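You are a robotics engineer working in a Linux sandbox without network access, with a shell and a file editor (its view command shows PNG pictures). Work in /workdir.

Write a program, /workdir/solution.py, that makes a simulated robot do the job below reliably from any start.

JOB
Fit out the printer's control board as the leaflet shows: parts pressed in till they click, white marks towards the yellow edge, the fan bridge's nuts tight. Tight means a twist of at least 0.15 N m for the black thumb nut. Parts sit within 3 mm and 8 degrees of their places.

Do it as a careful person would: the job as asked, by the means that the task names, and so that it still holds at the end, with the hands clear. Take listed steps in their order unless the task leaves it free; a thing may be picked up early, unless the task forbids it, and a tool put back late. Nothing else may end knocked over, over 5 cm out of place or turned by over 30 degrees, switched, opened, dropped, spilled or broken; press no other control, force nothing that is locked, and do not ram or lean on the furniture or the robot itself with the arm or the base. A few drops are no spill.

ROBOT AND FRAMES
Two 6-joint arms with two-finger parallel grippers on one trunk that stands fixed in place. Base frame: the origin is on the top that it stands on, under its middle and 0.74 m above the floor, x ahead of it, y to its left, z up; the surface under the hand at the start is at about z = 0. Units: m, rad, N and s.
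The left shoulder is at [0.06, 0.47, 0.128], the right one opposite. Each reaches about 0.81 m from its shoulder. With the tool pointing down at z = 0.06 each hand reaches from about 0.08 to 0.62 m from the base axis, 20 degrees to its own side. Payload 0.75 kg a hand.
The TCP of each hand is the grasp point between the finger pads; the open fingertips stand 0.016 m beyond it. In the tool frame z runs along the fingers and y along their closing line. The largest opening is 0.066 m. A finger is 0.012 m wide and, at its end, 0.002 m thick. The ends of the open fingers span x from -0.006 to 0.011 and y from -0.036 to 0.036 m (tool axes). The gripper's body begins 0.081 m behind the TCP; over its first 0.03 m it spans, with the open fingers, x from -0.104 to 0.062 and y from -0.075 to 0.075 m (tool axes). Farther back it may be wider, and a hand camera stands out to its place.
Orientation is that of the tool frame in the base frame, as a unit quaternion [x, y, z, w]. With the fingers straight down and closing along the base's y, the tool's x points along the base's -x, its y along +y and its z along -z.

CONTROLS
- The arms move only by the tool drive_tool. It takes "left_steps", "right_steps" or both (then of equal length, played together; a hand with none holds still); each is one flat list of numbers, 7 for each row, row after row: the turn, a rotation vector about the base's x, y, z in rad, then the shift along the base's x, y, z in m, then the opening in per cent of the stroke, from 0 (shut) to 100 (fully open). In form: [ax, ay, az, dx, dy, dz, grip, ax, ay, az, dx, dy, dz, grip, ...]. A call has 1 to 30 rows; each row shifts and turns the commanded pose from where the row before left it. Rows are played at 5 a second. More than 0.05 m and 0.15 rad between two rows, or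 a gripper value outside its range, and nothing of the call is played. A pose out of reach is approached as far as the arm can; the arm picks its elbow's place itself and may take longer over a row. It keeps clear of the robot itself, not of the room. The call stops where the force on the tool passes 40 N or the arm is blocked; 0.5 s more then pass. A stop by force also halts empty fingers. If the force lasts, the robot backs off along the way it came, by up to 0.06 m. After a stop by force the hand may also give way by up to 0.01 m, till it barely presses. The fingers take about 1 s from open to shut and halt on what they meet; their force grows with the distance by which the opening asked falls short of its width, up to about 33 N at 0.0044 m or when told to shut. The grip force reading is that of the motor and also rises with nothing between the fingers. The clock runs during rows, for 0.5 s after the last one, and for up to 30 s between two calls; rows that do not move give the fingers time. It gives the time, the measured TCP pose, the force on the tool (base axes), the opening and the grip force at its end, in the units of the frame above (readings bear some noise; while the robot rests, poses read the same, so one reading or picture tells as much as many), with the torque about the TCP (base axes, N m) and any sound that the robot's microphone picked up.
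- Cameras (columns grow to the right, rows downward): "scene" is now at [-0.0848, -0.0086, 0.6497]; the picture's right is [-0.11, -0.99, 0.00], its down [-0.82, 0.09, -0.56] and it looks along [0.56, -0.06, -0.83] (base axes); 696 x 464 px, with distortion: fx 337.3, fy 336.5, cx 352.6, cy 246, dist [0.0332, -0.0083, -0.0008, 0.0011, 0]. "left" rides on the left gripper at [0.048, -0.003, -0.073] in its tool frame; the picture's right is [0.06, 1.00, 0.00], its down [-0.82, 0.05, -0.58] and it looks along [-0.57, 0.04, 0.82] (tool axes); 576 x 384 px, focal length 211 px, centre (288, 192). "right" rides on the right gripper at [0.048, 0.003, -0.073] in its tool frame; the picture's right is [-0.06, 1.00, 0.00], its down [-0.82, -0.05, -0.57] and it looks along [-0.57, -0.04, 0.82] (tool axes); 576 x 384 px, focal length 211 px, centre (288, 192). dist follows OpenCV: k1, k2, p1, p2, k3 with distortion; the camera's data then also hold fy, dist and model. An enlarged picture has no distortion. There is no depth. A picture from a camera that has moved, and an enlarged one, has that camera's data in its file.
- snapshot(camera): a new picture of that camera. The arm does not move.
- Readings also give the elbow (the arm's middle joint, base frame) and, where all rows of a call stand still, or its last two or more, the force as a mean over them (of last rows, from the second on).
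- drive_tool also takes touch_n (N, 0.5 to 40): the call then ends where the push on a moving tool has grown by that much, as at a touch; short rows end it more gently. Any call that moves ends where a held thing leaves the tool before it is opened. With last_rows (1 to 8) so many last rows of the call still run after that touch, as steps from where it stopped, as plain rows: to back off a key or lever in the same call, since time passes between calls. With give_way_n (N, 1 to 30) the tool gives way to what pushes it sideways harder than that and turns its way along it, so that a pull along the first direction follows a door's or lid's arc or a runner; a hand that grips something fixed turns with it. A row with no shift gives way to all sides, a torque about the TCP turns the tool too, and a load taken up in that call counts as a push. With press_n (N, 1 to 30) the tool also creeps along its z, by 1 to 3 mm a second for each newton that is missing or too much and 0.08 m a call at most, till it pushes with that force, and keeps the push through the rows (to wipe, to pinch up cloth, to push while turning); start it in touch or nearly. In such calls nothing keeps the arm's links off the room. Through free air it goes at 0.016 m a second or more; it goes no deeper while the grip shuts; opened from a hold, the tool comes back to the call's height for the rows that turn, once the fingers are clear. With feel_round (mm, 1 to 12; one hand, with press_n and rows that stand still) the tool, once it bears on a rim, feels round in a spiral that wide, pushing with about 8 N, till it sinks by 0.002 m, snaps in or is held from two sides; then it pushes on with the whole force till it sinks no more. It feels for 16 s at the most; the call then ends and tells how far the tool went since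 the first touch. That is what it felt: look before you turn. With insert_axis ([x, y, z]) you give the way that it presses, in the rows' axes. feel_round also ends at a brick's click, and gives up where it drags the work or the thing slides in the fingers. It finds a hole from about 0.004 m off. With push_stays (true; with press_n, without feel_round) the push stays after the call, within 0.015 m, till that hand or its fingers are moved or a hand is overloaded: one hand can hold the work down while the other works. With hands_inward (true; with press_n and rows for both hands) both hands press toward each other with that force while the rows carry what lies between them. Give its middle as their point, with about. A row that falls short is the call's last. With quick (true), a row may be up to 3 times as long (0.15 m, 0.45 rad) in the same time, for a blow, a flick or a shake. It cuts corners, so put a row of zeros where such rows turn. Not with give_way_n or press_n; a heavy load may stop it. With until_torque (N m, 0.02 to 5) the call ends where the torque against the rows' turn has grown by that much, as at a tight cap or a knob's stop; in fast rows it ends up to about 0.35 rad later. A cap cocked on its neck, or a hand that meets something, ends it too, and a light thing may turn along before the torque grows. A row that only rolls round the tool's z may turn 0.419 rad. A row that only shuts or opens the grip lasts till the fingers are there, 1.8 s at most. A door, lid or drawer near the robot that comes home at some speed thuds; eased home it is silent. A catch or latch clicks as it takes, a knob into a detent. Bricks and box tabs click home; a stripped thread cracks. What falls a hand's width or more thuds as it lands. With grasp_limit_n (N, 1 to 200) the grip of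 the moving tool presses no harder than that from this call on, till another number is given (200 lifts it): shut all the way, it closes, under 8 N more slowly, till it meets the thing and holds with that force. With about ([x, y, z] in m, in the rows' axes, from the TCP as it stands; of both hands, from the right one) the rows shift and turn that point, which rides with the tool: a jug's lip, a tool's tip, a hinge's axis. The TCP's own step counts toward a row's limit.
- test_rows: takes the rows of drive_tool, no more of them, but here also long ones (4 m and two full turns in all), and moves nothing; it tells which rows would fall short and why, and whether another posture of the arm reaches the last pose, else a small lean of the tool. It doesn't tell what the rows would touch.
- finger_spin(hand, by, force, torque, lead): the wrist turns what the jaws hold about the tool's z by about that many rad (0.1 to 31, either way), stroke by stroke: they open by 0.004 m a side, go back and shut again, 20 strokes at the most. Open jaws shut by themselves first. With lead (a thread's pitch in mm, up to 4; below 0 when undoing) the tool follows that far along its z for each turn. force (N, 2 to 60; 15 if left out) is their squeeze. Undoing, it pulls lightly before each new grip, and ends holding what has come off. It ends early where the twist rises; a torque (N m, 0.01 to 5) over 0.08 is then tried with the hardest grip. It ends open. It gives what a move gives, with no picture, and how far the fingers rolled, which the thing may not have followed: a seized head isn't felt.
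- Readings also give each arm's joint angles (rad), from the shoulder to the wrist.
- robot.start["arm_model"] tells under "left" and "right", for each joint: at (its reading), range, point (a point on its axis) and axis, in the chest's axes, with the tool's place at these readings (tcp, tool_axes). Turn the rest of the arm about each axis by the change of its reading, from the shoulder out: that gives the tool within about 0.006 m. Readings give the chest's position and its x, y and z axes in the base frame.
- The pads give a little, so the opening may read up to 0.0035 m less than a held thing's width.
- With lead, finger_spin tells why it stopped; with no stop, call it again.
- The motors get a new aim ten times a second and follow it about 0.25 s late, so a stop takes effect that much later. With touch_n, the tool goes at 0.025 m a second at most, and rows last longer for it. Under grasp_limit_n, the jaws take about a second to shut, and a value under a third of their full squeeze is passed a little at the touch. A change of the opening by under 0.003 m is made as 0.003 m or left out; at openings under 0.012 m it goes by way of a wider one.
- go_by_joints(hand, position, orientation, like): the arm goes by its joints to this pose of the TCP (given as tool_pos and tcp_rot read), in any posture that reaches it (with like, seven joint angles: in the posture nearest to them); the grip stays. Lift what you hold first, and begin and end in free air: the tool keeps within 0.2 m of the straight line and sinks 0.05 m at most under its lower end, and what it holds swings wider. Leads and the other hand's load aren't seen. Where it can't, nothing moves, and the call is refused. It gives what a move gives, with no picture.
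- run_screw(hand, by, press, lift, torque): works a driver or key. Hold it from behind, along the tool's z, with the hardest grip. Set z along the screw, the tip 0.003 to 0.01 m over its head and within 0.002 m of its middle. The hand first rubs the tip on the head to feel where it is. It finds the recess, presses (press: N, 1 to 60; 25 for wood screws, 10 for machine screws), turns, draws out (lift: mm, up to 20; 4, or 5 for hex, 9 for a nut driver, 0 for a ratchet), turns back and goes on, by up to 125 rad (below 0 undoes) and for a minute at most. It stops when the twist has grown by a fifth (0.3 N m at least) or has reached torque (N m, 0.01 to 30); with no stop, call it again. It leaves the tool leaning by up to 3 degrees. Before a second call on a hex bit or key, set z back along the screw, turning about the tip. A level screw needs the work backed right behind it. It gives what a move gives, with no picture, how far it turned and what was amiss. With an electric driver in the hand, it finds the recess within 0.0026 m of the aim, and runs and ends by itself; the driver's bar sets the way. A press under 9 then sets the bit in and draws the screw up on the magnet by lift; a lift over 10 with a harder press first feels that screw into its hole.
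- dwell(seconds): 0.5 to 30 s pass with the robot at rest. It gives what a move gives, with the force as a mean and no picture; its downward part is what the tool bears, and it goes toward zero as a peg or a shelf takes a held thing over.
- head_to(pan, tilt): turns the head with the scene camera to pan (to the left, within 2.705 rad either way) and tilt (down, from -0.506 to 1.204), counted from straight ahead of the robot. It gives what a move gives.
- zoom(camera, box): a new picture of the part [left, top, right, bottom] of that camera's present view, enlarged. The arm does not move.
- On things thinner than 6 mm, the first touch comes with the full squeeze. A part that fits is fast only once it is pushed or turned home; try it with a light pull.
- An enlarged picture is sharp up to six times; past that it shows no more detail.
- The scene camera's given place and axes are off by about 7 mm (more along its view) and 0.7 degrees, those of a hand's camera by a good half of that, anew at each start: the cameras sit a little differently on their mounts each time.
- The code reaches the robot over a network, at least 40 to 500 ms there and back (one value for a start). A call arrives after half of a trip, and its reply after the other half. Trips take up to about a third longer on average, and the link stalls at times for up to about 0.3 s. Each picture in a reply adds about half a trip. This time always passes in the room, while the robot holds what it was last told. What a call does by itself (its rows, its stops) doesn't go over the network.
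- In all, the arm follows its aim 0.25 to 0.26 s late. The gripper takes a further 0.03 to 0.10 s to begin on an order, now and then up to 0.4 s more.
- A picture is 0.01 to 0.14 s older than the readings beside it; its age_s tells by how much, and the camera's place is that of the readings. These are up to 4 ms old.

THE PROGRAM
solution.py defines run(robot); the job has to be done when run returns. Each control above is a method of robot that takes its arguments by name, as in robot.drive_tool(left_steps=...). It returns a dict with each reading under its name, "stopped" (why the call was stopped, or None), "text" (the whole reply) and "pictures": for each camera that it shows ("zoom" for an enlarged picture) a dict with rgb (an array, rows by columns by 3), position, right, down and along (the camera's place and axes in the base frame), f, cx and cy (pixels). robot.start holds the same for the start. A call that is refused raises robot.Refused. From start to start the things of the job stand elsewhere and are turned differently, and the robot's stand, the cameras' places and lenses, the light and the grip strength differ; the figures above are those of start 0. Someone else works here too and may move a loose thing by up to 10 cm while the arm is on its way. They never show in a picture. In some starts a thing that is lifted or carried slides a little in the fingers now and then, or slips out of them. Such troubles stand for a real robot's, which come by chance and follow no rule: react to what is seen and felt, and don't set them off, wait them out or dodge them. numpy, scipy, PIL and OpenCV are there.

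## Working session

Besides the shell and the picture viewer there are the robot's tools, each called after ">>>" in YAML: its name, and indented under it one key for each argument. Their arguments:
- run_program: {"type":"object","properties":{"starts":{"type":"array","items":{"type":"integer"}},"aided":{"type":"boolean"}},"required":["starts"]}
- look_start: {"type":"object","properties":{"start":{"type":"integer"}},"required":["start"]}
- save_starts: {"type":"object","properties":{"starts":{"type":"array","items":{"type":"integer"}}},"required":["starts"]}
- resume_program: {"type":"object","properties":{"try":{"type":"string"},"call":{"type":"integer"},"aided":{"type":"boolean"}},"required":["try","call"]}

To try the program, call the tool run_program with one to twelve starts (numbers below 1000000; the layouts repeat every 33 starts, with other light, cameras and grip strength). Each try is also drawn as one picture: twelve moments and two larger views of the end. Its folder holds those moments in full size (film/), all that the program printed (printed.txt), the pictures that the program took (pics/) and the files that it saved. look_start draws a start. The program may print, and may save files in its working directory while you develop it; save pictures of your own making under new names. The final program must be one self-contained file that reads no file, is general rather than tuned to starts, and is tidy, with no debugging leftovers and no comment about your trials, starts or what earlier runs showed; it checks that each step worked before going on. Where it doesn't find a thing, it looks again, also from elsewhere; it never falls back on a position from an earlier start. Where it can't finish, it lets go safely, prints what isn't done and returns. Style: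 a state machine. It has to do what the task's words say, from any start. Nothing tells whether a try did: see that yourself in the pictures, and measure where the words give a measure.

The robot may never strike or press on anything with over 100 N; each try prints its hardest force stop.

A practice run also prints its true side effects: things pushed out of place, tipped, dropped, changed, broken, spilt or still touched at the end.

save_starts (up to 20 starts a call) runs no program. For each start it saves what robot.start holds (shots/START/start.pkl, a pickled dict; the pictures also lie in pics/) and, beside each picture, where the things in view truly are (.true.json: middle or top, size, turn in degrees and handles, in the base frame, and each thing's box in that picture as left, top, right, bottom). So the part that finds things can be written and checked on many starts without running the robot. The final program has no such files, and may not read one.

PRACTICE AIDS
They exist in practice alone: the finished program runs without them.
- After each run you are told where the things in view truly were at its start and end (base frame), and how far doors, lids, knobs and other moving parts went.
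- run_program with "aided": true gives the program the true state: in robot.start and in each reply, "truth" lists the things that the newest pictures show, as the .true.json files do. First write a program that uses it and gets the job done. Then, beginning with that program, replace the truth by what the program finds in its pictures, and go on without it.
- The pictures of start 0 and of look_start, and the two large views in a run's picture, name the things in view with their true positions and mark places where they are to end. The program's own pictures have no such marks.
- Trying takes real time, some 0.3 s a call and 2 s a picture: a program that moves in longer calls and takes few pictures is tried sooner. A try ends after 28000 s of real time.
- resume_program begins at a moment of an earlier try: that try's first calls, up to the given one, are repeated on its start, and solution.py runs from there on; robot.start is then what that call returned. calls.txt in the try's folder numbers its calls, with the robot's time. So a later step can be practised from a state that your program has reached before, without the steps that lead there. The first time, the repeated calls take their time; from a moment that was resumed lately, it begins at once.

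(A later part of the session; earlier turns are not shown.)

```bash
cd /workdir && cat src/50_rig.py src/55_calibration.py src/60_room.py
```

```text
# ---------------------------------------------------------------------------------------------
# The robot
# ---------------------------------------------------------------------------------------------

class Trouble(Exception):
    """A step did not work out."""


SAG = np.zeros(6)  # rad that each joint gives per N m of load
GAINS = np.array([43.0, 265, 227, 10, 37, 10])  # N m that each motor pulls with per rad that it is off its aim


class Camera:
    """Takes pictures. `mount` is its pose on whatever carries it."""

    def __init__(self, robot, name):
        shot = robot.start["pictures"][name]
        self.robot, self.name = robot, name
        self.white = np.percentile(shot["rgb"].reshape(-1, 3), 98, axis=0)
        self.lens = Picture.of(shot, self.white)
        self.barrel = np.array(shot.get("dist", (0, 0))[:2], float)
        self.mount = self.lens.camera

    @property
    def pose(self):
        return self.mount

    def snapshot(self):
        return self.develop(self.robot.snapshot(camera=self.name)["pictures"][self.name])

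    def close_up(self, points):
        """An enlarged picture that holds these points of the base frame."""
        seen = carry(inverse(self.pose), np.reshape(points, (-1, 3)))
        flat = seen[:, :2] / np.maximum(seen[:, 2:], 15)
        square = np.minimum((flat ** 2).sum(1, keepdims=True), 2)
        pixels = self.lens.focal * flat * (1 + self.barrel[0] * square + self.barrel[1] * square ** 2) + self.lens.centre
        size, low, high = self.lens.size, pixels.min(0), pixels.max(0)
        half = np.ceil(size[0] * np.clip(((high - low) / size).max(), 1 / 6, 1) / 6) * np.array([3, 2])
        corner = np.round(np.clip((low + high) / 2, half, size - half) - half)
        box = [int(value) for value in (*corner, *(corner + 2 * half))]
        return self.develop(self.robot.zoom(camera=self.name, box=box)["pictures"]["zoom"])

    def develop(self, shot):
        picture = Picture.of(shot, self.white)
        picture.camera = self.pose
        return picture


class Arm(Camera):
    """An arm with its camera. `motors` are its joints as read, `joints` as they truly stand."""

    def __init__(self, robot, name):
        super().__init__(robot, name)
        self.offsets = np.zeros(6)
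        self.read(robot.start)
        self.mount = inverse(self.tool) @ self.mount
        self.aim = self.motors.copy()   # the joints that the motors pull towards
        self.grip = self.opening        # the opening asked for
        self.load = None                # the part that it holds, if any
        side = np.sign(SHOULDERS[name][1])
        self.home = backward(name, pose(DOWN, (300, side * 560, 250)))

    def read(self, reply):
        self.motors = backward(self.name, pose(Rotation.from_quat(reply[self.name + "_tcp_rot"]).as_matrix(),
                                               1000 * np.array(reply[self.name + "_tool_pos"])))
        self.opening = 1000 * reply[self.name + "_opening"]
        self.force = np.array(reply.get(self.name + "_mean force", reply[self.name + "_wrist_force"]))
        self.update()

    def update(self):
        self.joints = self.motors + self.slack(self.motors)
        self.tool = forward(self.name, self.joints)

    def slack(self, joints):
        return self.offsets + SAG * gravity_loads(self.name, joints)

    @property
    def pose(self):
        return self.tool @ self.mount

    def fingers(self):
        """The fingers, with their poses in the base frame."""
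        return [(shape, self.tool @ place) for shape, place in finger_places(self.opening)]

    def dead_band(self):
        """How far each joint stays behind its aim, for friction."""
        wrist = self.tool[:3, 3] - WRIST_TO_TCP * self.tool[:3, 2] - SHOULDERS[self.name]
        return np.array([2.3, 2 + 0.022 * norm(wrist[:2]), 5.5, 3, 3, 2.3]) / 1000

    def line(self, goal, stride):
        """Postures along a straight way of the fingertips to a tool pose, at most `stride` mm apart."""
        step, tips = gap(self.tool, goal, TIP), carry(self.tool, TIP)
        count = int(max(norm(step[3:]) / stride, norm(step[:3]) / 0.1)) + 1
        return backward(self.name, np.array([nudge(step * k / count, tips) @ self.tool for k in range(1, count + 1)]))


class Rig:
    """The robot's calls, with the joints' friction allowed for."""

    def __init__(self, robot):
        self.robot = robot
        self.clicks = 0
        self.arms = [Arm(robot, "left"), Arm(robot, "right")]
        self.scene = Camera(robot, "scene")

    def other(self, arm):
        return self.arms[1 - self.arms.index(arm)]

    def call(self, control, **arguments):
        try:
            reply = getattr(self.robot, control)(**arguments)
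        except self.robot.Refused as refusal:
            raise Trouble(f"{control} was refused: {refusal}") from None
        for arm in self.arms:
            arm.read(reply)
        self.clicks += "snap" in reply["text"]
        return reply

    def rows(self, arm, steps, **options):
        """Plays steps (turn, shift in mm) of one arm's aim, with its grip as set."""
        grip = float(np.clip(100 * arm.grip / FULL_OPENING, 0, 100))
        flat = [float(value) for step in steps for value in (*step[:3], *(np.array(step[3:]) / 1000), grip)]
        return self.call("drive_tool", **{arm.name + "_steps": flat}, **options)

    def follow(self, arm, postures, rest=0, **options):
        """Leads an arm through these postures, one to a row. Returns the last reply."""
        band, start = arm.dead_band(), arm.motors
        last, aim, steps = start, arm.aim, []
        lead, pushed = np.clip(aim - start, -band, band), np.zeros(6, bool)
        for wanted in postures - arm.slack(postures):
            moving = np.abs(wanted - last) > 0.0006
            lead, pushed = np.where(moving, np.sign(wanted - last) * band, lead), pushed | moving
            last = np.where(moving, wanted, last)
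            step = gap(forward(arm.name, aim), forward(arm.name, last + lead))
            pieces = int(max(norm(step[:3]) / 0.145, norm(step[3:]) / 48)) + 1
            steps += [step / pieces] * pieces
            aim = last + lead
        steps += [np.zeros(6)] * rest
        for first in range(0, len(steps), 30):
            reply = self.rows(arm, steps[first:first + 30], **options)
            if reply["stopped"]:
                arm.aim = arm.motors.copy()
                return reply
        arm.aim = np.where(pushed, arm.motors + lead, np.clip(aim, arm.motors - band, arm.motors + band))
        return reply

    def move(self, arm, goal, stride=12.0, rest=1):
        """Moves the tool straight to a pose."""
        postures = arm.line(goal, stride)
        if leeway(postures).min() < -0.1 or norm(gap(forward(arm.name, postures[-1]), goal)[3:]) > 1:
            raise Trouble("a pose is out of reach")
        if self.follow(arm, postures, rest)["stopped"]:
            raise Trouble("the arm met something")

    def settle(self, arm, goal, across=0.6, along=1.0, tries=6, point=TIP):
        """Corrects the tool till a point of it is within so many mm of its goal, across and along the fingers."""
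        for attempt in range(tries + 1):
            error = twice(goal).T @ gap(arm.tool, goal, point)
            ease = 1 + 0.15 * max(0, attempt - 2)
            if norm(error[3:5]) < across * ease and abs(error[5]) < along * ease and norm(error[:3]) < 1.2 * DEG:
                return True
            if attempt < tries:
                self.move(arm, goal)
        return False

    def withdraw(self, arm, way, stride=12.0):
        """Shifts the tool, as far as the arm reaches."""
        postures = np.clip(arm.line(shift(way) @ arm.tool, stride), JOINT_LOW - 0.08, JOINT_HIGH + 0.08)
        if self.follow(arm, postures, 1)["stopped"]:
            raise Trouble("the arm met something")

    def push(self, arm, point, forces, sways=None):
        """Presses at a point with one force after the other, a row each, while the aim sways by small moves."""
        effects, band = joint_effects(arm.name, arm.joints, point), arm.dead_band()
        aim, steps = arm.aim, []
        for force, sway in zip(forces, np.zeros((len(forces), 6)) if sways is None else sways):
            strain = effects[3:].T @ force / 1000 / GAINS
            wanted = arm.motors + strain + np.clip(2 * strain, -band, band) + np.linalg.solve(effects, sway)
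            steps.append(gap(forward(arm.name, aim), forward(arm.name, wanted)))
            aim = wanted
        reply = self.rows(arm, steps)
        arm.aim = arm.motors.copy() if reply["stopped"] else aim
        return reply

    def relax(self, arm):
        """Takes all push off the tool."""
        step = gap(forward(arm.name, arm.aim), forward(arm.name, arm.motors))
        arm.aim = arm.motors.copy()
        self.rows(arm, [step / 2] * 2)

    def set_grip(self, arm, opening, **options):
        arm.grip = float(np.clip(opening, 0, FULL_OPENING))
        return self.rows(arm, [np.zeros(6)], **options)
# ---------------------------------------------------------------------------------------------
# Calibration
# ---------------------------------------------------------------------------------------------

JOINT_PLAY = np.array([1, 1, 1.2, 2.5, 2.5, 3]) / 1000  # rad by which a joint may stand off its calibrated reading


class Calibration:
    """Kalman filter for the board's pose, the cameras' mounts and the offsets of the arms' joints."""

    def __init__(self, rig, board):
        self.rig, self.board = rig, board
        doubts = {"board": [0.002, 0.002, 0.05, 15, 15, 3], "scene": [0.012] * 3 + [8] * 3, "sag": [0, .002, .003, .02, .02, .02]}
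        for arm in rig.arms:
            doubts[arm.name], doubts[arm.name + " joints"] = [0.007] * 3 + [3] * 3, [0.025, 0.02, 0.025, 0.05, 0.05, 0.05]
        self.slots = {name: slice(6 * k, 6 * k + 6) for k, name in enumerate(doubts)}
        self.covariance = np.diag(np.ravel(list(doubts.values())) ** 2)

    def model(self, camera, point, joints=None):
        """How the board seems to move at a point, for errors in the unknowns; and the covariance from joint play."""
        H, noise, eye = np.zeros((6, len(self.covariance))), np.diag([1e-4] * 3 + [0.05] * 3) ** 2, camera.pose
        if camera is not self.rig.scene:
            joints = camera.joints if joints is None else joints
            effects, eye = joint_effects(camera.name, joints, point), forward(camera.name, joints) @ camera.mount
            H[:, self.slots[camera.name + " joints"]] = -effects
            H[:, self.slots["sag"]] = -effects * gravity_loads(camera.name, joints)
            noise = noise + (effects * JOINT_PLAY ** 2) @ effects.T
        H[:, self.slots[camera.name]] = -lever(point - eye[:3, 3]) @ twice(eye)
        H[:, self.slots["board"]] = lever(point - self.board[:3, 3])
        return H, noise

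    def spread(self, camera, pivot):
        """Doubt about where the camera will see the board, in the board's axes."""
        H, noise = self.model(camera, carry(self.board, pivot))
        axes = twice(self.board)
        return np.linalg.cholesky(axes.T @ (H @ self.covariance @ H.T + noise) @ axes)

    def gain(self, arm, joints):
        """How much a look at the board from this posture would tell."""
        H, noise = self.model(arm, self.board[:3, 3], joints)
        return np.linalg.slogdet(np.eye(6) + H @ self.covariance @ H.T @ np.linalg.inv(noise + np.diag([4e-6] * 3 + [0.1] * 3)))[1]

    def see_board(self, camera, fit, pivot):
        total = np.zeros(len(self.covariance))
        for _ in range(3):
            H, noise = self.model(camera, carry(self.board, pivot))
            noise = noise + twice(self.board) @ fit.covariance @ twice(self.board).T
            K = self.covariance @ H.T @ np.linalg.inv(H @ self.covariance @ H.T + noise)
            step = K @ (gap(self.board, camera.pose @ fit.pose, pivot) + H @ total) - total
            total += step
            self.apply(step)
        self.covariance -= K @ H @ self.covariance

    def see_fingers(self, arm, fit):
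        expected = inverse(arm.mount)
        H = np.zeros((6, len(self.covariance)))
        H[:, self.slots[arm.name]] = -lever(carry(expected, TIP))
        noise = twice(expected) @ (fit.covariance + np.diag([0.008] * 3 + [0.15] * 3) ** 2) @ twice(expected).T
        K = self.covariance @ H.T @ np.linalg.inv(H @ self.covariance @ H.T + noise)
        self.apply(K @ gap(expected, fit.pose, TIP))
        self.covariance -= K @ H @ self.covariance

    def allow_board_shift(self, distance):
        self.covariance[self.slots["board"], self.slots["board"]] += np.diag([0, 0, distance / 150, distance, distance, 0]) ** 2

    def apply(self, step):
        self.board = nudge(step[self.slots["board"]], self.board[:3, 3]) @ self.board
        for camera in self.rig.arms + [self.rig.scene]:
            camera.mount = camera.mount @ nudge(step[self.slots[camera.name]], np.zeros(3))
        SAG[:] += step[self.slots["sag"]]
        for arm in self.rig.arms:
            arm.offsets += step[self.slots[arm.name + " joints"]]
            arm.update()
# ---------------------------------------------------------------------------------------------
# Ways through the room
# ---------------------------------------------------------------------------------------------

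# Balls that cover an arm: link, middle, radius.
ARM_BALLS = ([(1, (0, 0, z), 55) for z in (100, 200)] + [(2, (0, 0, z), 52) for z in (0, 70, 140)]
             + [(2, (0, 0, z), 42) for z in (200, 250, 300)]
             + [(6, (0, 0, -150), 45), (6, (3, 0, -2), 24), (6, (2, 0, -40), 38), (6, (52, 0, -80), 22)]
             + [(6, (x, 0, -120), 36) for x in (-45, -82)] + [(6, (0, y, -92), 33) for y in (-52, 0, 52)])
LINKS = slice(0, 9)  # the balls down to the wrist

TABLE = Shape([block(3000, 3000, (-100, 0), "white")], 500)
CLUTTER = Shape([block(3000, 3000, (-100, 32), "white")], 500)
# The bench's walls, and its far corners, where other things are kept.
SURROUNDINGS = Shape([block((740, 900), 1700, (0, 900), "white")]
                     + [solid for side in (-1, 1) for solid in (block(1800, about(side * 900, 100), (0, 900), "white"),
                                                                block((535, 740), about(side * 740, 230), (0, 170), "white"),
                                                                block((630, 740), about(side * 550, 200), (0, 100), "white"))], 500)
MAST = Shape([column(5, 0, 50, (0, 16), "black"), block((-45, 35), 50, (0, 130), "black"),
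              block((-60, 10), 44, (130, 480), "black")], 6)
HEAD = Shape([block((-160, 30), 150, (460, 760), "black"), block((-110, 30), 70, (130, 480), "black")], 50)
BASES = Shape([solid for x, y, _ in SHOULDERS.values() for solid in (
    column(x, y, 106, (0, 22), "black"), column(x, y, 76, (22, 150), "black"), block((-130, 0), about(y, 130), (0, 60), "black"))], 6)
FITTED_BOARD = Shape([block((-70, 72), 220, (-60, 40), "metal"), block((20, 68), 220, (0, 54), "metal")], 50)
LEAFLET = Shape([(np.array([(x, y, z) for x, z in ((0, 0), (170, 300), (340, 0)) for y in (-218, 218)], float), "white", 0.0)], 8)


def arm_balls(arm, postures, opening):
    """Middles and radii of balls that cover an arm and what it holds, for an array of postures."""
    chain = links(arm.name, postures)
    balls = ARM_BALLS + [(6, (3, side * (opening / 2 + 6), z), radius) for side in (-1, 1) for z, radius in ((4, 15), (-42, 32))]
    if arm.load is not None:
        body, held = arm.load.kind.body, arm.load.place
        size = body.high - body.low
        count = int(size.max() / np.sort(size)[1] + 0.5)
        long = np.eye(3)[size.argmax()] * size.max()
        balls = balls + [(6, carry(held, body.middle + long * ((k + 0.5) / count - 0.5)), norm(size - long * (1 - 1 / count)) / 2)
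                         for k in range(count)]
    middles = [chain[link][..., :3, :3] @ np.array(middle, float) + chain[link][..., :3, 3] for link, middle, _ in balls]
    return np.stack(middles, -2), np.array([radius for _, _, radius in balls], float)


class Room:
    """Plans the arms' ways round the board, the leaflet, the camera's mast and each other."""

    def __init__(self, rig):
        self.rig = rig
        self.obstacles = [(shape, np.eye(4)) for shape in (CLUTTER, SURROUNDINGS, MAST, HEAD)]

    def furnish(self, board, leaflet):
        self.obstacles[4:] = [(FITTED_BOARD, board), (LEAFLET, leaflet)]

    def clearance(self, arm, postures, alone=False, balls=slice(None)):
        """Free room round the arm, or round some of its balls, in each of these postures."""
        middles, radii = arm_balls(arm, postures, max(arm.opening, arm.grip))
        free = np.min([shape.distance(carry(inverse(place), middles)) for shape, place in self.obstacles], 0)
        near_base = np.linalg.norm(middles[..., 8:, :2] - SHOULDERS[arm.name][:2], axis=-1) - 95
        free[..., 8:] = np.minimum(free[..., 8:], np.maximum(near_base, middles[..., 8:, 2] - 330))
        if not alone:
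            other = self.rig.other(arm)
            theirs, their_radii = arm_balls(other, other.joints, other.opening)
            free = np.minimum(free, (np.linalg.norm(middles[..., None, :] - theirs, axis=-1) - their_radii).min(-1))
        return (free - radii)[..., balls].min(-1)

    @staticmethod
    def leg(arm, start, end):
        """Postures from one to another, a row apart, slower at both ends."""
        probe = forward(arm.name, np.linspace(start, end, 9))
        steps = np.array([gap(a, b) for a, b in zip(probe, probe[1:])])
        rows = 8 * max(np.linalg.norm(steps[:, :3], axis=1).max() / 0.135, np.linalg.norm(steps[:, 3:], axis=1).max() / 40,
                       np.abs(end - start).max() / 8 / 0.2)
        pace = np.r_[0.5, np.ones(int(rows)), 0.5, 0.2]
        return start + np.outer(np.cumsum(pace) / pace.sum(), end - start)

    def is_free(self, arm, start, end):
        """Whether the way keeps its distance, or at least comes no nearer than its ends are."""
        count = int(np.abs(end - start) @ [14, 14, 10, 6, 6, 4]) + 3
        free = self.clearance(arm, np.linspace(start, end, count))
        share = np.linspace(0, 1, count)
        needed = np.minimum(20, np.minimum(free[0] - 2 + 2.5 * count * share, free[-1] - 2 + 2.5 * count * (1 - share)))
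        return bool((free >= needed).all())

    def route(self, arm, goal):
        """The postures to pass on the way to a goal, ending with it."""
        start = arm.joints
        if self.is_free(arm, start, goal):
            return [goal]
        raised = [[backward(arm.name, shift(lift * Z - back * T[:3, 2]) @ T)
                   for lift, back in ((50, 0), (0, 60), (110, 0), (60, 60), (170, 0))] for T in forward(arm.name, [start, goal])]
        stops = np.vstack(raised + [arm.home] + [a + (b - a) * share + RANDOM.normal(size=(25, 6)) * [0.2, 0.25, 0.3, 0.2, 0.3, 0.2]
                                                 for a, b in ((start, goal), (arm.home, goal), (arm.home, start)) for share in (0.3, 0.7)])
        stops = stops[(leeway(stops) > 0) & (self.clearance(arm, stops) > 20)]

        def length(a, b):
            return np.linalg.norm((a - b) * [3, 3, 2.5, 1, 1, 0.7], axis=-1)

        first, last = [], []
        for stop in stops[np.argsort(length(start, stops) + length(stops, goal))]:
            there, back = self.is_free(arm, start, stop), self.is_free(arm, stop, goal)
            if there and back:
                return [stop, goal]
            first, last = first + [stop] * there, last + [stop] * back
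        pairs = sorted(itertools.product(first[:15], last[:15]), key=lambda pair: length(start, pair[0]) + length(*pair) + length(pair[1], goal))
        for a, b in pairs:
            if self.is_free(arm, a, b):
                return [a, b, goal]
        raise Trouble("there is no free way")

    def travel(self, arm, goal):
        """Takes the arm to a posture."""
        for _ in range(2):
            stops = [arm.joints] + self.route(arm, goal)
            if self.rig.follow(arm, np.vstack([self.leg(arm, a, b) for a, b in zip(stops, stops[1:])]), 1)["stopped"]:
                raise Trouble("the arm met something on its way")
            if norm(gap(arm.tool, forward(arm.name, goal))[3:]) < 25 and np.abs(arm.joints - goal).max() < 0.5:
                return
        raise Trouble("the arm did not get there")

    def approach(self, arm, goal, *offsets):
        """Travels to the first reachable one of some offsets from a tool pose, and goes on straight from there."""
        for offset in offsets:
            stop = backward(arm.name, shift(offset) @ goal)
            if leeway(stop) > 0.03:
                self.travel(arm, stop)
                return self.rig.move(arm, goal)
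        self.travel(arm, backward(arm.name, goal))
```

```bash
cd /workdir && cat src/65_spots.py src/70_survey.py src/75_finder.py
```

```text
# ---------------------------------------------------------------------------------------------
# Patches of colour
# ---------------------------------------------------------------------------------------------

PART_COLOURS = sorted({kind.colour for kind, _ in PLAN})
BENCH_LOW, BENCH_HIGH = np.array([-60.0, -760.0]), np.array([700.0, 760.0])  # where parts are sought


@dataclass(eq=False)
class Spot:
    """A patch of colour that may be a part."""
    colour: str
    at: np.ndarray
    area: float


def on_plane(picture, pixel, height):
    """The point at this height that a pixel shows."""
    ray, eye = picture.ray(pixel) @ picture.camera[:3, :3].T, picture.camera[:3, 3]
    return eye + ray * ((height - eye[2]) / np.minimum(ray[..., 2:], -0.05))


def outlines(picture, things):
    """Mask of the pixels that these things, with their poses in the base frame, cover."""
    mask = np.zeros(picture.size[::-1], "u1")
    for shape, place in things:
        for corners, _, _ in shape.solids:
            seen = carry(inverse(picture.camera) @ place, corners)
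            ahead, behind = seen[seen[:, 2] > 5], seen[seen[:, 2] <= 5]
            if len(ahead):
                cuts = [a + (b - a) * (a[2] - 5) / (a[2] - b[2]) for a in ahead for b in behind]
                pixels = np.clip(picture.project(np.vstack([ahead] + cuts)), -30000, 30000)
                cv2.fillConvexPoly(mask, cv2.convexHull(np.round(pixels).astype(np.int32)), 1)
    return mask


def find_spots(picture, known, board):
    """The patches of the parts' colours in a picture, but for the things known to be there."""
    rim = np.array([(u, v) for u in np.linspace(0, 1, 5) for v in np.linspace(0, 1, 5)]) * picture.size
    footprint, eye = on_plane(picture, rim, 10)[:, :2], picture.camera[:3, 3]
    low, high = np.maximum(footprint.min(0), BENCH_LOW), np.minimum(footprint.max(0), BENCH_HIGH)
    if (high - low).min() < 30:
        return []
    grid = np.stack(np.meshgrid(np.arange(low[0], high[0]), np.arange(low[1], high[1]), [10.0]), -1)[:, :, 0]
    seen = carry(inverse(picture.camera), grid)
    pixels = picture.project(seen).astype("f")
    from_above = cv2.remap(cv2.blur(picture.rgb, (2, 2)), pixels, None, cv2.INTER_LINEAR, borderMode=cv2.BORDER_REPLICATE)
    covered = cv2.remap(outlines(picture, known) | (picture.rgb.max(2) == 0), pixels, None, cv2.INTER_NEAREST)
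    usable = picture.shows(seen) & (seen[..., 2] < 2.5 * picture.focal) & (cv2.dilate(covered, np.ones((5, 5))) == 0)
    tone = np.clip(np.sqrt(from_above) * 230, 0, 255).astype("u1")
    stands_out = usable & (cv2.absdiff(tone, cv2.medianBlur(tone, 71)).max(2) > 22)
    likeness, spots = colour_maps(from_above), []
    for colour in PART_COLOURS:
        mask = (stands_out & (likeness[COLOURS.index(colour)] > 0.5)).astype("u1")
        mask = cv2.morphologyEx(cv2.morphologyEx(mask, cv2.MORPH_CLOSE, np.ones((3, 3))), cv2.MORPH_OPEN, np.ones((3, 3)))
        _, _, stats, middles = cv2.connectedComponentsWithStats(mask)
        share = cv2.blur(likeness[COLOURS.index(colour)] * usable, (61, 61))
        for (_, _, width, height, area), middle in zip(stats[1:], middles[1:]):
            sprawling = colour == "gold" and share[int(middle[1]), int(middle[0])] > 0.45
            if (90 if colour == "black" else 25) < area and max(width, height) < (130 if colour == "black" else 65) and not sprawling:
                at = np.r_[low + middle, 10.0]
                higher = eye + (at - eye) * (eye[2] - BOARD_HEIGHT - 8) / (eye[2] - 10)
                on_board = (np.abs(carry(inverse(board), higher)[:2]) < (70, 109)).all()
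                spots.append(Spot(colour, higher if on_board else at, float(area)))
    return spots
# ---------------------------------------------------------------------------------------------
# Looking at the bench
# ---------------------------------------------------------------------------------------------

MAT_COLOUR = np.array([0.64, 0.71, 0.77])


def in_view(camera, things):
    """Shapes with poses in the base frame, as poses in a camera's frame."""
    return [(shape, inverse(camera.pose) @ place) for shape, place in things]


def around(point, reach):
    """Corners of a flat box about a point."""
    return point + reach * np.array(list(itertools.product((-1, 1), (-1, 1), (-0.6, 0.6))))


@dataclass(eq=False)
class Part:
    kind: Kind
    place: np.ndarray   # its pose in the base frame or, while it is held, in the tool's
    holder: Arm = None
    sure: float = 0.0   # evidence that it is this way round, and not flipped

    @property
    def pose(self):
        return self.place if self.holder is None else self.holder.tool @ self.place

    @property
    def middle(self):
        return carry(self.pose, self.kind.shape.middle)


class Bench:
    """What is known of the board and of the parts about it."""

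    def __init__(self, robot):
        self.rig = Rig(robot)
        self.room = Room(self.rig)
        self.calibration = self.leaflet = None
        self.parts = []     # loose and held parts that have been recognised
        self.fitted = []    # kinds, with their poses in the board's frame
        self.spots = []     # patches that have not been looked at closely

    @property
    def board(self):
        return self.calibration.board

    def mounted(self):
        """The fitted parts, as shapes with poses."""
        return [(kind.body, self.board @ seat) for kind, seat in self.fitted]

    def covers(self, camera, subject=None):
        """What may hide a part from a camera or, with no part given, the board."""
        things = [finger for arm in self.rig.arms for finger in arm.fingers()] + self.mounted()
        things += [(PALM, arm.tool) for arm in self.rig.arms if arm is not camera]
        things += [(part.kind.body, part.pose) for part in self.parts if part is not subject and part.holder is not None]
        if subject is not None and self.calibration is not None:
            things += [(BOARD_BODY, self.board @ shift(-1.5 * Z)), (HOLDERS, self.board)]
        return in_view(camera, things)

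    def park(self, arm):
        if np.abs(arm.joints - arm.home).max() > 0.1:
            self.room.travel(arm, arm.home)

    def make_way(self, arm):
        """Takes the other arm out of this one's way."""
        self.park(self.rig.other(arm))

    def balance(self, camera, picture):
        """Sets a camera's white from the mat beside the board."""
        spots = np.array([(x, side * y, 8 - BOARD_HEIGHT) for x in range(-130, 131, 20) for y in range(150, 351, 20) for side in (-1, 1)])
        spots = carry(inverse(picture.camera) @ self.board, spots)
        u, v = picture.project(spots[picture.shows(spots)]).astype(int).T
        colours = cv2.blur(picture.rgb, (3, 3))[v, u]
        colours = colours[colours.sum(1) >= np.percentile(colours.sum(1), 50)] if len(colours) > 30 else []
        if len(colours):
            camera.white = camera.white * np.median(colours, 0) / MAT_COLOUR

    def find_board(self):
        """Finds the board with the scene camera, among the green patches in view."""
        scene = self.rig.scene
        overview = scene.snapshot()
        green = (colour_maps(overview.rgb)[COLOURS.index("board")] > 0.5).astype("u1")
        _, _, stats, middles = cv2.connectedComponentsWithStats(cv2.morphologyEx(green, cv2.MORPH_CLOSE, np.ones((5, 5))))
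        yellow = cv2.dilate(colour_maps(overview.rgb)[COLOURS.index("gold")], np.ones((5, 5)))
        patches = [(np.sum(yellow[top:top + height + 5, left:left + width] > 0.5) / area, middle)
                   for (left, top, width, height, area), middle in zip(stats[1:], middles[1:]) if area > 800]
        for _, middle in sorted(patches, key=lambda patch: -patch[0])[:4]:
            guess = shift(on_plane(overview, middle, BOARD_HEIGHT))
            picture = scene.close_up(carry(guess, BOARD.hull * 1.25))
            fit = Matcher(picture, BOARD, None).track(inverse(scene.pose) @ guess, doubt(0.04, 10), tries=5, enough=0.5)
            if fit.edges > 0.4:
                seen = scene.pose @ fit.pose
                self.calibration = Calibration(self.rig, pose(spin(2, np.arctan2(seen[1, 0], seen[0, 0])), (*seen[:2, 3], BOARD_HEIGHT)))
                self.calibration.see_board(scene, fit, BOARD.middle)
                self.balance(scene, overview)
                return self.find_leaflet()
        raise Trouble("the board is not in view")

    def find_leaflet(self):
        """Finds the foot of the leaflet, which stands behind the board."""
        picture = self.rig.scene.snapshot()
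        grid = np.stack(np.meshgrid(np.arange(150.0, 330, 2), np.arange(-500.0, 500, 2), [-BOARD_HEIGHT]), -1)[:, :, 0]
        pixels = picture.project(carry(inverse(picture.camera) @ self.board, grid)).astype("f")
        _, saturation, value = cv2.split(cv2.cvtColor(cv2.remap(picture.rgb, pixels, None, cv2.INTER_LINEAR), cv2.COLOR_RGB2HSV))
        white = cv2.morphologyEx(((saturation < 0.14) & (value > 0.6)).astype("u1"), cv2.MORPH_OPEN, np.ones((3, 3)))
        count, labels, stats, _ = cv2.connectedComponentsWithStats(white)
        if count < 2 or stats[1:, 4].max() < 2000:
            raise Trouble("the leaflet is not in view")
        sheet = grid[labels == 1 + stats[1:, 4].argmax()]
        foot = np.percentile(sheet[:, 0], 1)
        across = sheet[sheet[:, 0] < foot + 25, 1]
        self.leaflet = self.board @ shift((foot - 2, (across.min() + across.max()) / 2, -BOARD_HEIGHT))
        self.room.furnish(self.board, self.leaflet)

    def see_board(self, camera, picture, pivot=BOARD.middle):
        """Fits the board to a picture and learns from it. Returns the fit, or None."""
        fit = Matcher(picture, BOARD, None, self.covers(camera)).track(
            inverse(camera.pose) @ self.board, 1.5 * self.calibration.spread(camera, pivot), pivot, tries=4, enough=0.5)
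        if fit.edges < 0.4 or fit.seen < 150:
            return None
        self.calibration.see_board(camera, fit, pivot)
        self.room.furnish(self.board, self.leaflet)
        return fit

    def see_fingers(self, arm):
        """Learns from the fingertips where the hand's camera sits."""
        tips = Shape([(corners + side * arm.opening / 2 * Y, colour, 0.0) for side in (-1, 1)
                      for corners, colour, _ in finger(side)[:1]], 0.7)
        expected = inverse(arm.mount)
        picture = arm.close_up(carry(arm.tool, [(x, y * (arm.opening / 2 + 18), z) for x, z in ((16, 20), (-10, -5)) for y in (-1, 1)]))
        fit = Matcher(picture, tips, carry(expected, TIP)).track(expected, doubt(0.008, 2.5), TIP, tries=4, enough=0.4)
        if fit.edges > 0.25:
            self.calibration.see_fingers(arm, fit)

    def viewpoints(self, arm, target, distances, count=600, lowest=40 * DEG):
        """Random postures in which the hand's camera sees a point just above its fingers."""
        up, bearing = np.arcsin(RANDOM.uniform(np.sin(lowest), 1, count)), RANDOM.uniform(-np.pi, np.pi, count)
        eyes = shift(target) @ np.tile(np.eye(4), (count, 1, 1))
        eyes[:, :3, :3] = spin(2, bearing) @ spin(1, np.pi / 2 + up) @ spin(2, RANDOM.uniform(-np.pi, np.pi, count))
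        eyes[:, :3, 3] -= eyes[:, :3, 2] * RANDOM.uniform(*distances, (count, 1))
        tools = eyes @ pose(spin(0, -24 * DEG)) @ inverse(arm.mount)
        postures = backward(arm.name, tools)
        postures = postures[(leeway(postures) > 0.1) & (postures[:, 4] > 0.65)]
        postures = postures[self.room.clearance(arm, postures) > 25]
        eyes, clear = (forward(arm.name, postures) @ arm.mount)[:, :3, 3], np.ones(len(postures), bool)
        for shape, place in ((BOARD_BODY, self.board), (LEAFLET, self.leaflet), (BASES, np.eye(4))):
            start = carry(inverse(place), target)
            clear &= shape.cast(start, carry(inverse(place), eyes) - start)[0] > 1
        return postures[clear] if clear.any() else postures

    def calibrate(self, arm):
        """Looks at the board from several postures, to learn how the arm truly stands."""
        arm.grip, seen = FULL_OPENING, 0
        for attempt in range(12):
            postures = self.viewpoints(arm, carry(self.board, 10 * Z), (170, 420))
            postures = postures[np.argsort(np.abs(postures - arm.joints).max(1))[:60]]
            merit = [self.calibration.gain(arm, joints) - 0.5 * np.abs(joints - arm.joints).max() for joints in postures]
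            self.room.travel(arm, postures[np.argmax(merit)])
            if attempt == 0:
                self.balance(arm, arm.snapshot())
            seen += self.see_board(arm, arm.close_up(carry(self.board, BOARD.hull * 1.15))) is not None
            if seen == 6:
                self.park(arm)
                for opening in (60, 22):
                    self.rig.set_grip(arm, opening)
                    self.see_fingers(arm)
                return
        raise Trouble(f"the {arm.name} camera does not find the board")

    def watch(self, camera, part, angle, distance, picture=None):
        """Looks at a part that is within so much of where it is thought to be. Returns its pose as seen, or None."""
        shape, T = part.kind.shape, inverse(camera.pose) @ part.pose
        if picture is None:
            picture = camera.close_up(around(part.middle, shape.radius + 2 * distance))
        matcher = Matcher(picture, shape, carry(T, shape.middle), self.covers(camera, part), 8 + 2 * distance)
        fit = matcher.track(T, doubt(angle, distance))
        if part.kind.flip is not None and part.sure < 150:
            flipped = matcher.track(fit.pose @ part.kind.flip, doubt(0.03, 0.7), tries=1)
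            part.sure += fit.score - flipped.score
            if part.sure < 0:
                fit, part.sure, part.place = flipped, -part.sure, part.place @ part.kind.flip
        return camera.pose @ fit.pose if fit.good else None
# ---------------------------------------------------------------------------------------------
# Finding parts
# ---------------------------------------------------------------------------------------------

KINDS = list(dict.fromkeys(kind for kind, _ in PLAN))


def usual_area(kind):
    """About how much of its own colour a part shows."""
    if kind is BRIDGE:
        return 1500.0
    size = kind.body.solids[0][0].max(0) - kind.body.solids[0][0].min(0)
    return max(250.0, 0.6 * float(size @ np.roll(size, 1)))


class Finder:
    """Seeks patches of colour with all cameras, and recognises them from close by."""

    def __init__(self, bench):
        self.bench, self.rig, self.room = bench, bench.rig, bench.room
        self.dismissed = []

    def scan(self, camera, picture):
        """Brings the patches up to date from a picture."""
        bench = self.bench
        known = [(MAST, np.eye(4)), (BASES, np.eye(4)), (LEAFLET, bench.leaflet), (FITTINGS, bench.board)] + bench.mounted()
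        known += [(part.kind.body, part.pose) for part in bench.parts if part.holder is not None]
        known += [thing for arm in self.rig.arms for thing in arm.fingers() + [(PALM, arm.tool)] * (arm is not camera)]
        for spot in find_spots(picture, known, bench.board):
            same = [old for old in bench.spots if old.colour == spot.colour and norm(old.at - spot.at) < 22]
            explained = any(part.kind.body.distance(carry(inverse(part.pose), spot.at)) < 12 for part in bench.parts)
            if not explained and all(old.area < 1.5 * spot.area for old in same):
                bench.spots = [old for old in bench.spots if old not in same] + [spot]

    def survey(self):
        """Looks over the whole bench with the scene camera."""
        for arm in self.rig.arms:
            self.bench.park(arm)
        self.bench.spots = []
        for x, y in itertools.product((170, 450), (-460, -155, 155, 460)):
            self.scan(self.rig.scene, self.rig.scene.close_up(around((x, y, 10), (165, 175, 30))))

    def look_at(self, target, distances, lowest):
        """Brings a hand's camera to look at a point. Returns that arm, or None."""
        for arm in sorted(self.rig.arms, key=lambda arm: norm(SHOULDERS[arm.name] - target)):
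            self.bench.make_way(arm)
            postures = self.bench.viewpoints(arm, target, distances, 1500, lowest)
            if len(postures):
                steep = (forward(arm.name, postures) @ arm.mount)[:, :3, 3] - target
                arm.grip = FULL_OPENING
                self.room.travel(arm, postures[np.argmin(np.abs(postures - arm.joints).max(1) - 2 * unit(steep)[:, 2])])
                return arm
        return None

    def look_around(self, target):
        arm = self.look_at(target, (230, 300), 55 * DEG)
        if arm is not None:
            self.scan(arm, arm.snapshot())

    def examine(self, spot):
        """Looks closely at a patch, and notes the part that it is, if any."""
        bench = self.bench
        bench.spots.remove(spot)
        self.dismissed.append(spot)
        wanted = [kind for kind in KINDS if kind.colour == spot.colour and kind is not BRIDGE
                  and sum(kind is k for k, _ in PLAN) > sum(kind is k for k, _ in bench.fitted)]
        arm = self.look_at(spot.at, (125, 160), 50 * DEG) or self.look_at(spot.at, (140, 220), 35 * DEG)
        if arm is None:
            return
        reach = max(kind.shape.radius for kind in wanted) + 18
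        picture = arm.close_up(around(spot.at, reach))
        near, area = patch_near(picture, spot.colour, carry(inverse(arm.pose), spot.at), reach)
        if area > 10:
            near = self.on_bench(picture, near, spot.at[2])
            hidden = bench.covers(arm, spot)
            fit, kind = max(((locate(picture, kind, near, hidden), kind) for kind in wanted), key=lambda pair: pair[0].score)
            if fit.good:
                self.dismissed.remove(spot)
                self.note(Part(kind, arm.pose @ fit.pose))

    def on_bench(self, picture, near, height):
        """Moves a point along its line of sight to the height at which a part's middle would be there."""
        at = on_plane(picture, picture.project(near), height)
        if height < 30:
            on_mat = MAT.distance(carry(inverse(self.bench.board), (*at[:2], 4))) < 0
            at = on_plane(picture, picture.project(near), 18 if on_mat else 10)
        return carry(inverse(picture.camera), at)

    def note(self, part):
        bench, to_part = self.bench, inverse(part.pose)
        bench.parts = [old for old in bench.parts if norm(old.middle - part.middle) > 15] + [part]
        bench.spots = [spot for spot in bench.spots if part.kind.body.distance(carry(to_part, spot.at)) > 10]

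    def examine_bridge(self, spot):
        """Fits the bridge, in any direction, to a patch that may be one of its fans or both."""
        bench = self.bench
        bench.spots.remove(spot)
        self.dismissed.append(spot)
        arm = self.look_at(spot.at, (220, 280), 60 * DEG)
        if arm is None:
            return
        picture = arm.close_up(around(spot.at, (150, 150, 20)))
        matcher, fits = Matcher(picture, BRIDGE.shape, None, bench.covers(arm, spot)), []
        middle = self.on_bench(picture, carry(inverse(arm.pose), spot.at), spot.at[2])
        for angle, fan in itertools.product(np.arange(0, np.pi, 12 * DEG), (-30, 0, 30)):
            T = pose(arm.pose[:3, :3].T @ spin(2, angle), middle) @ shift((0, fan, -10))
            fits.append((matcher.cues.scorer(T, matcher.sight(T, 150, 200))(np.zeros((1, 6)), middle, 2.0)[0][0], T))
        fits = [matcher.track(T, doubt(0.07, 5)) for _, T in sorted(fits, key=lambda pair: -pair[0])[:4]]
        fit = max(fits, key=lambda fit: fit.score)
        if fit.good and fit.seen > 300:
            self.dismissed.remove(spot)
            self.note(Part(BRIDGE, arm.pose @ fit.pose))

    def looks(self, near):
        """Ever wider searches for patches."""
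        if near is not None:
            yield self.look_around(near)
        yield None
        for _ in range(2):
            yield self.survey()
            board = self.bench.board
            places = [carry(board, (x, y, 10 - BOARD_HEIGHT)) for x, y in ((125, 90), (125, -90), (0, 170), (0, -170))]
            places += [carry(board, 10 * Z)] + [np.array([x, side * y, 10.0]) for side in (-1, 1)
                                                for x, y in ((130, 120), (170, 330), (400, 330), (560, 330), (400, 570), (170, 620))]
            for place in places if near is None else sorted(places, key=lambda place: norm(place - near)):
                yield self.look_around(place)
            self.dismissed = []

    def find(self, kind, near=None):
        """A loose part of this kind; `near` is where one was last seen."""
        bench = self.bench

        def known():
            return [part for part in bench.parts if part.kind is kind]

        def odds(spot):
            away = norm(spot.at - (bench.board[:3, 3] if near is None else near))
            return abs(np.log(spot.area / usual_area(kind))) + (max(0.0, away - 450) if near is None else away) / 200

        if known():
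            return known()[0]
        for count, _ in enumerate(self.looks(near)):
            for _ in range(4):
                spots = [spot for spot in bench.spots if spot.colour == kind.colour and odds(spot) < 1.5 + 0.5 * count
                         and not any(old.colour == spot.colour and norm(old.at - spot.at) < 15 for old in self.dismissed)]
                if not spots:
                    break
                (self.examine_bridge if kind is BRIDGE else self.examine)(min(spots, key=odds))
                if known():
                    return known()[0]
        raise Trouble(f"no {kind.name} is to be found")
```

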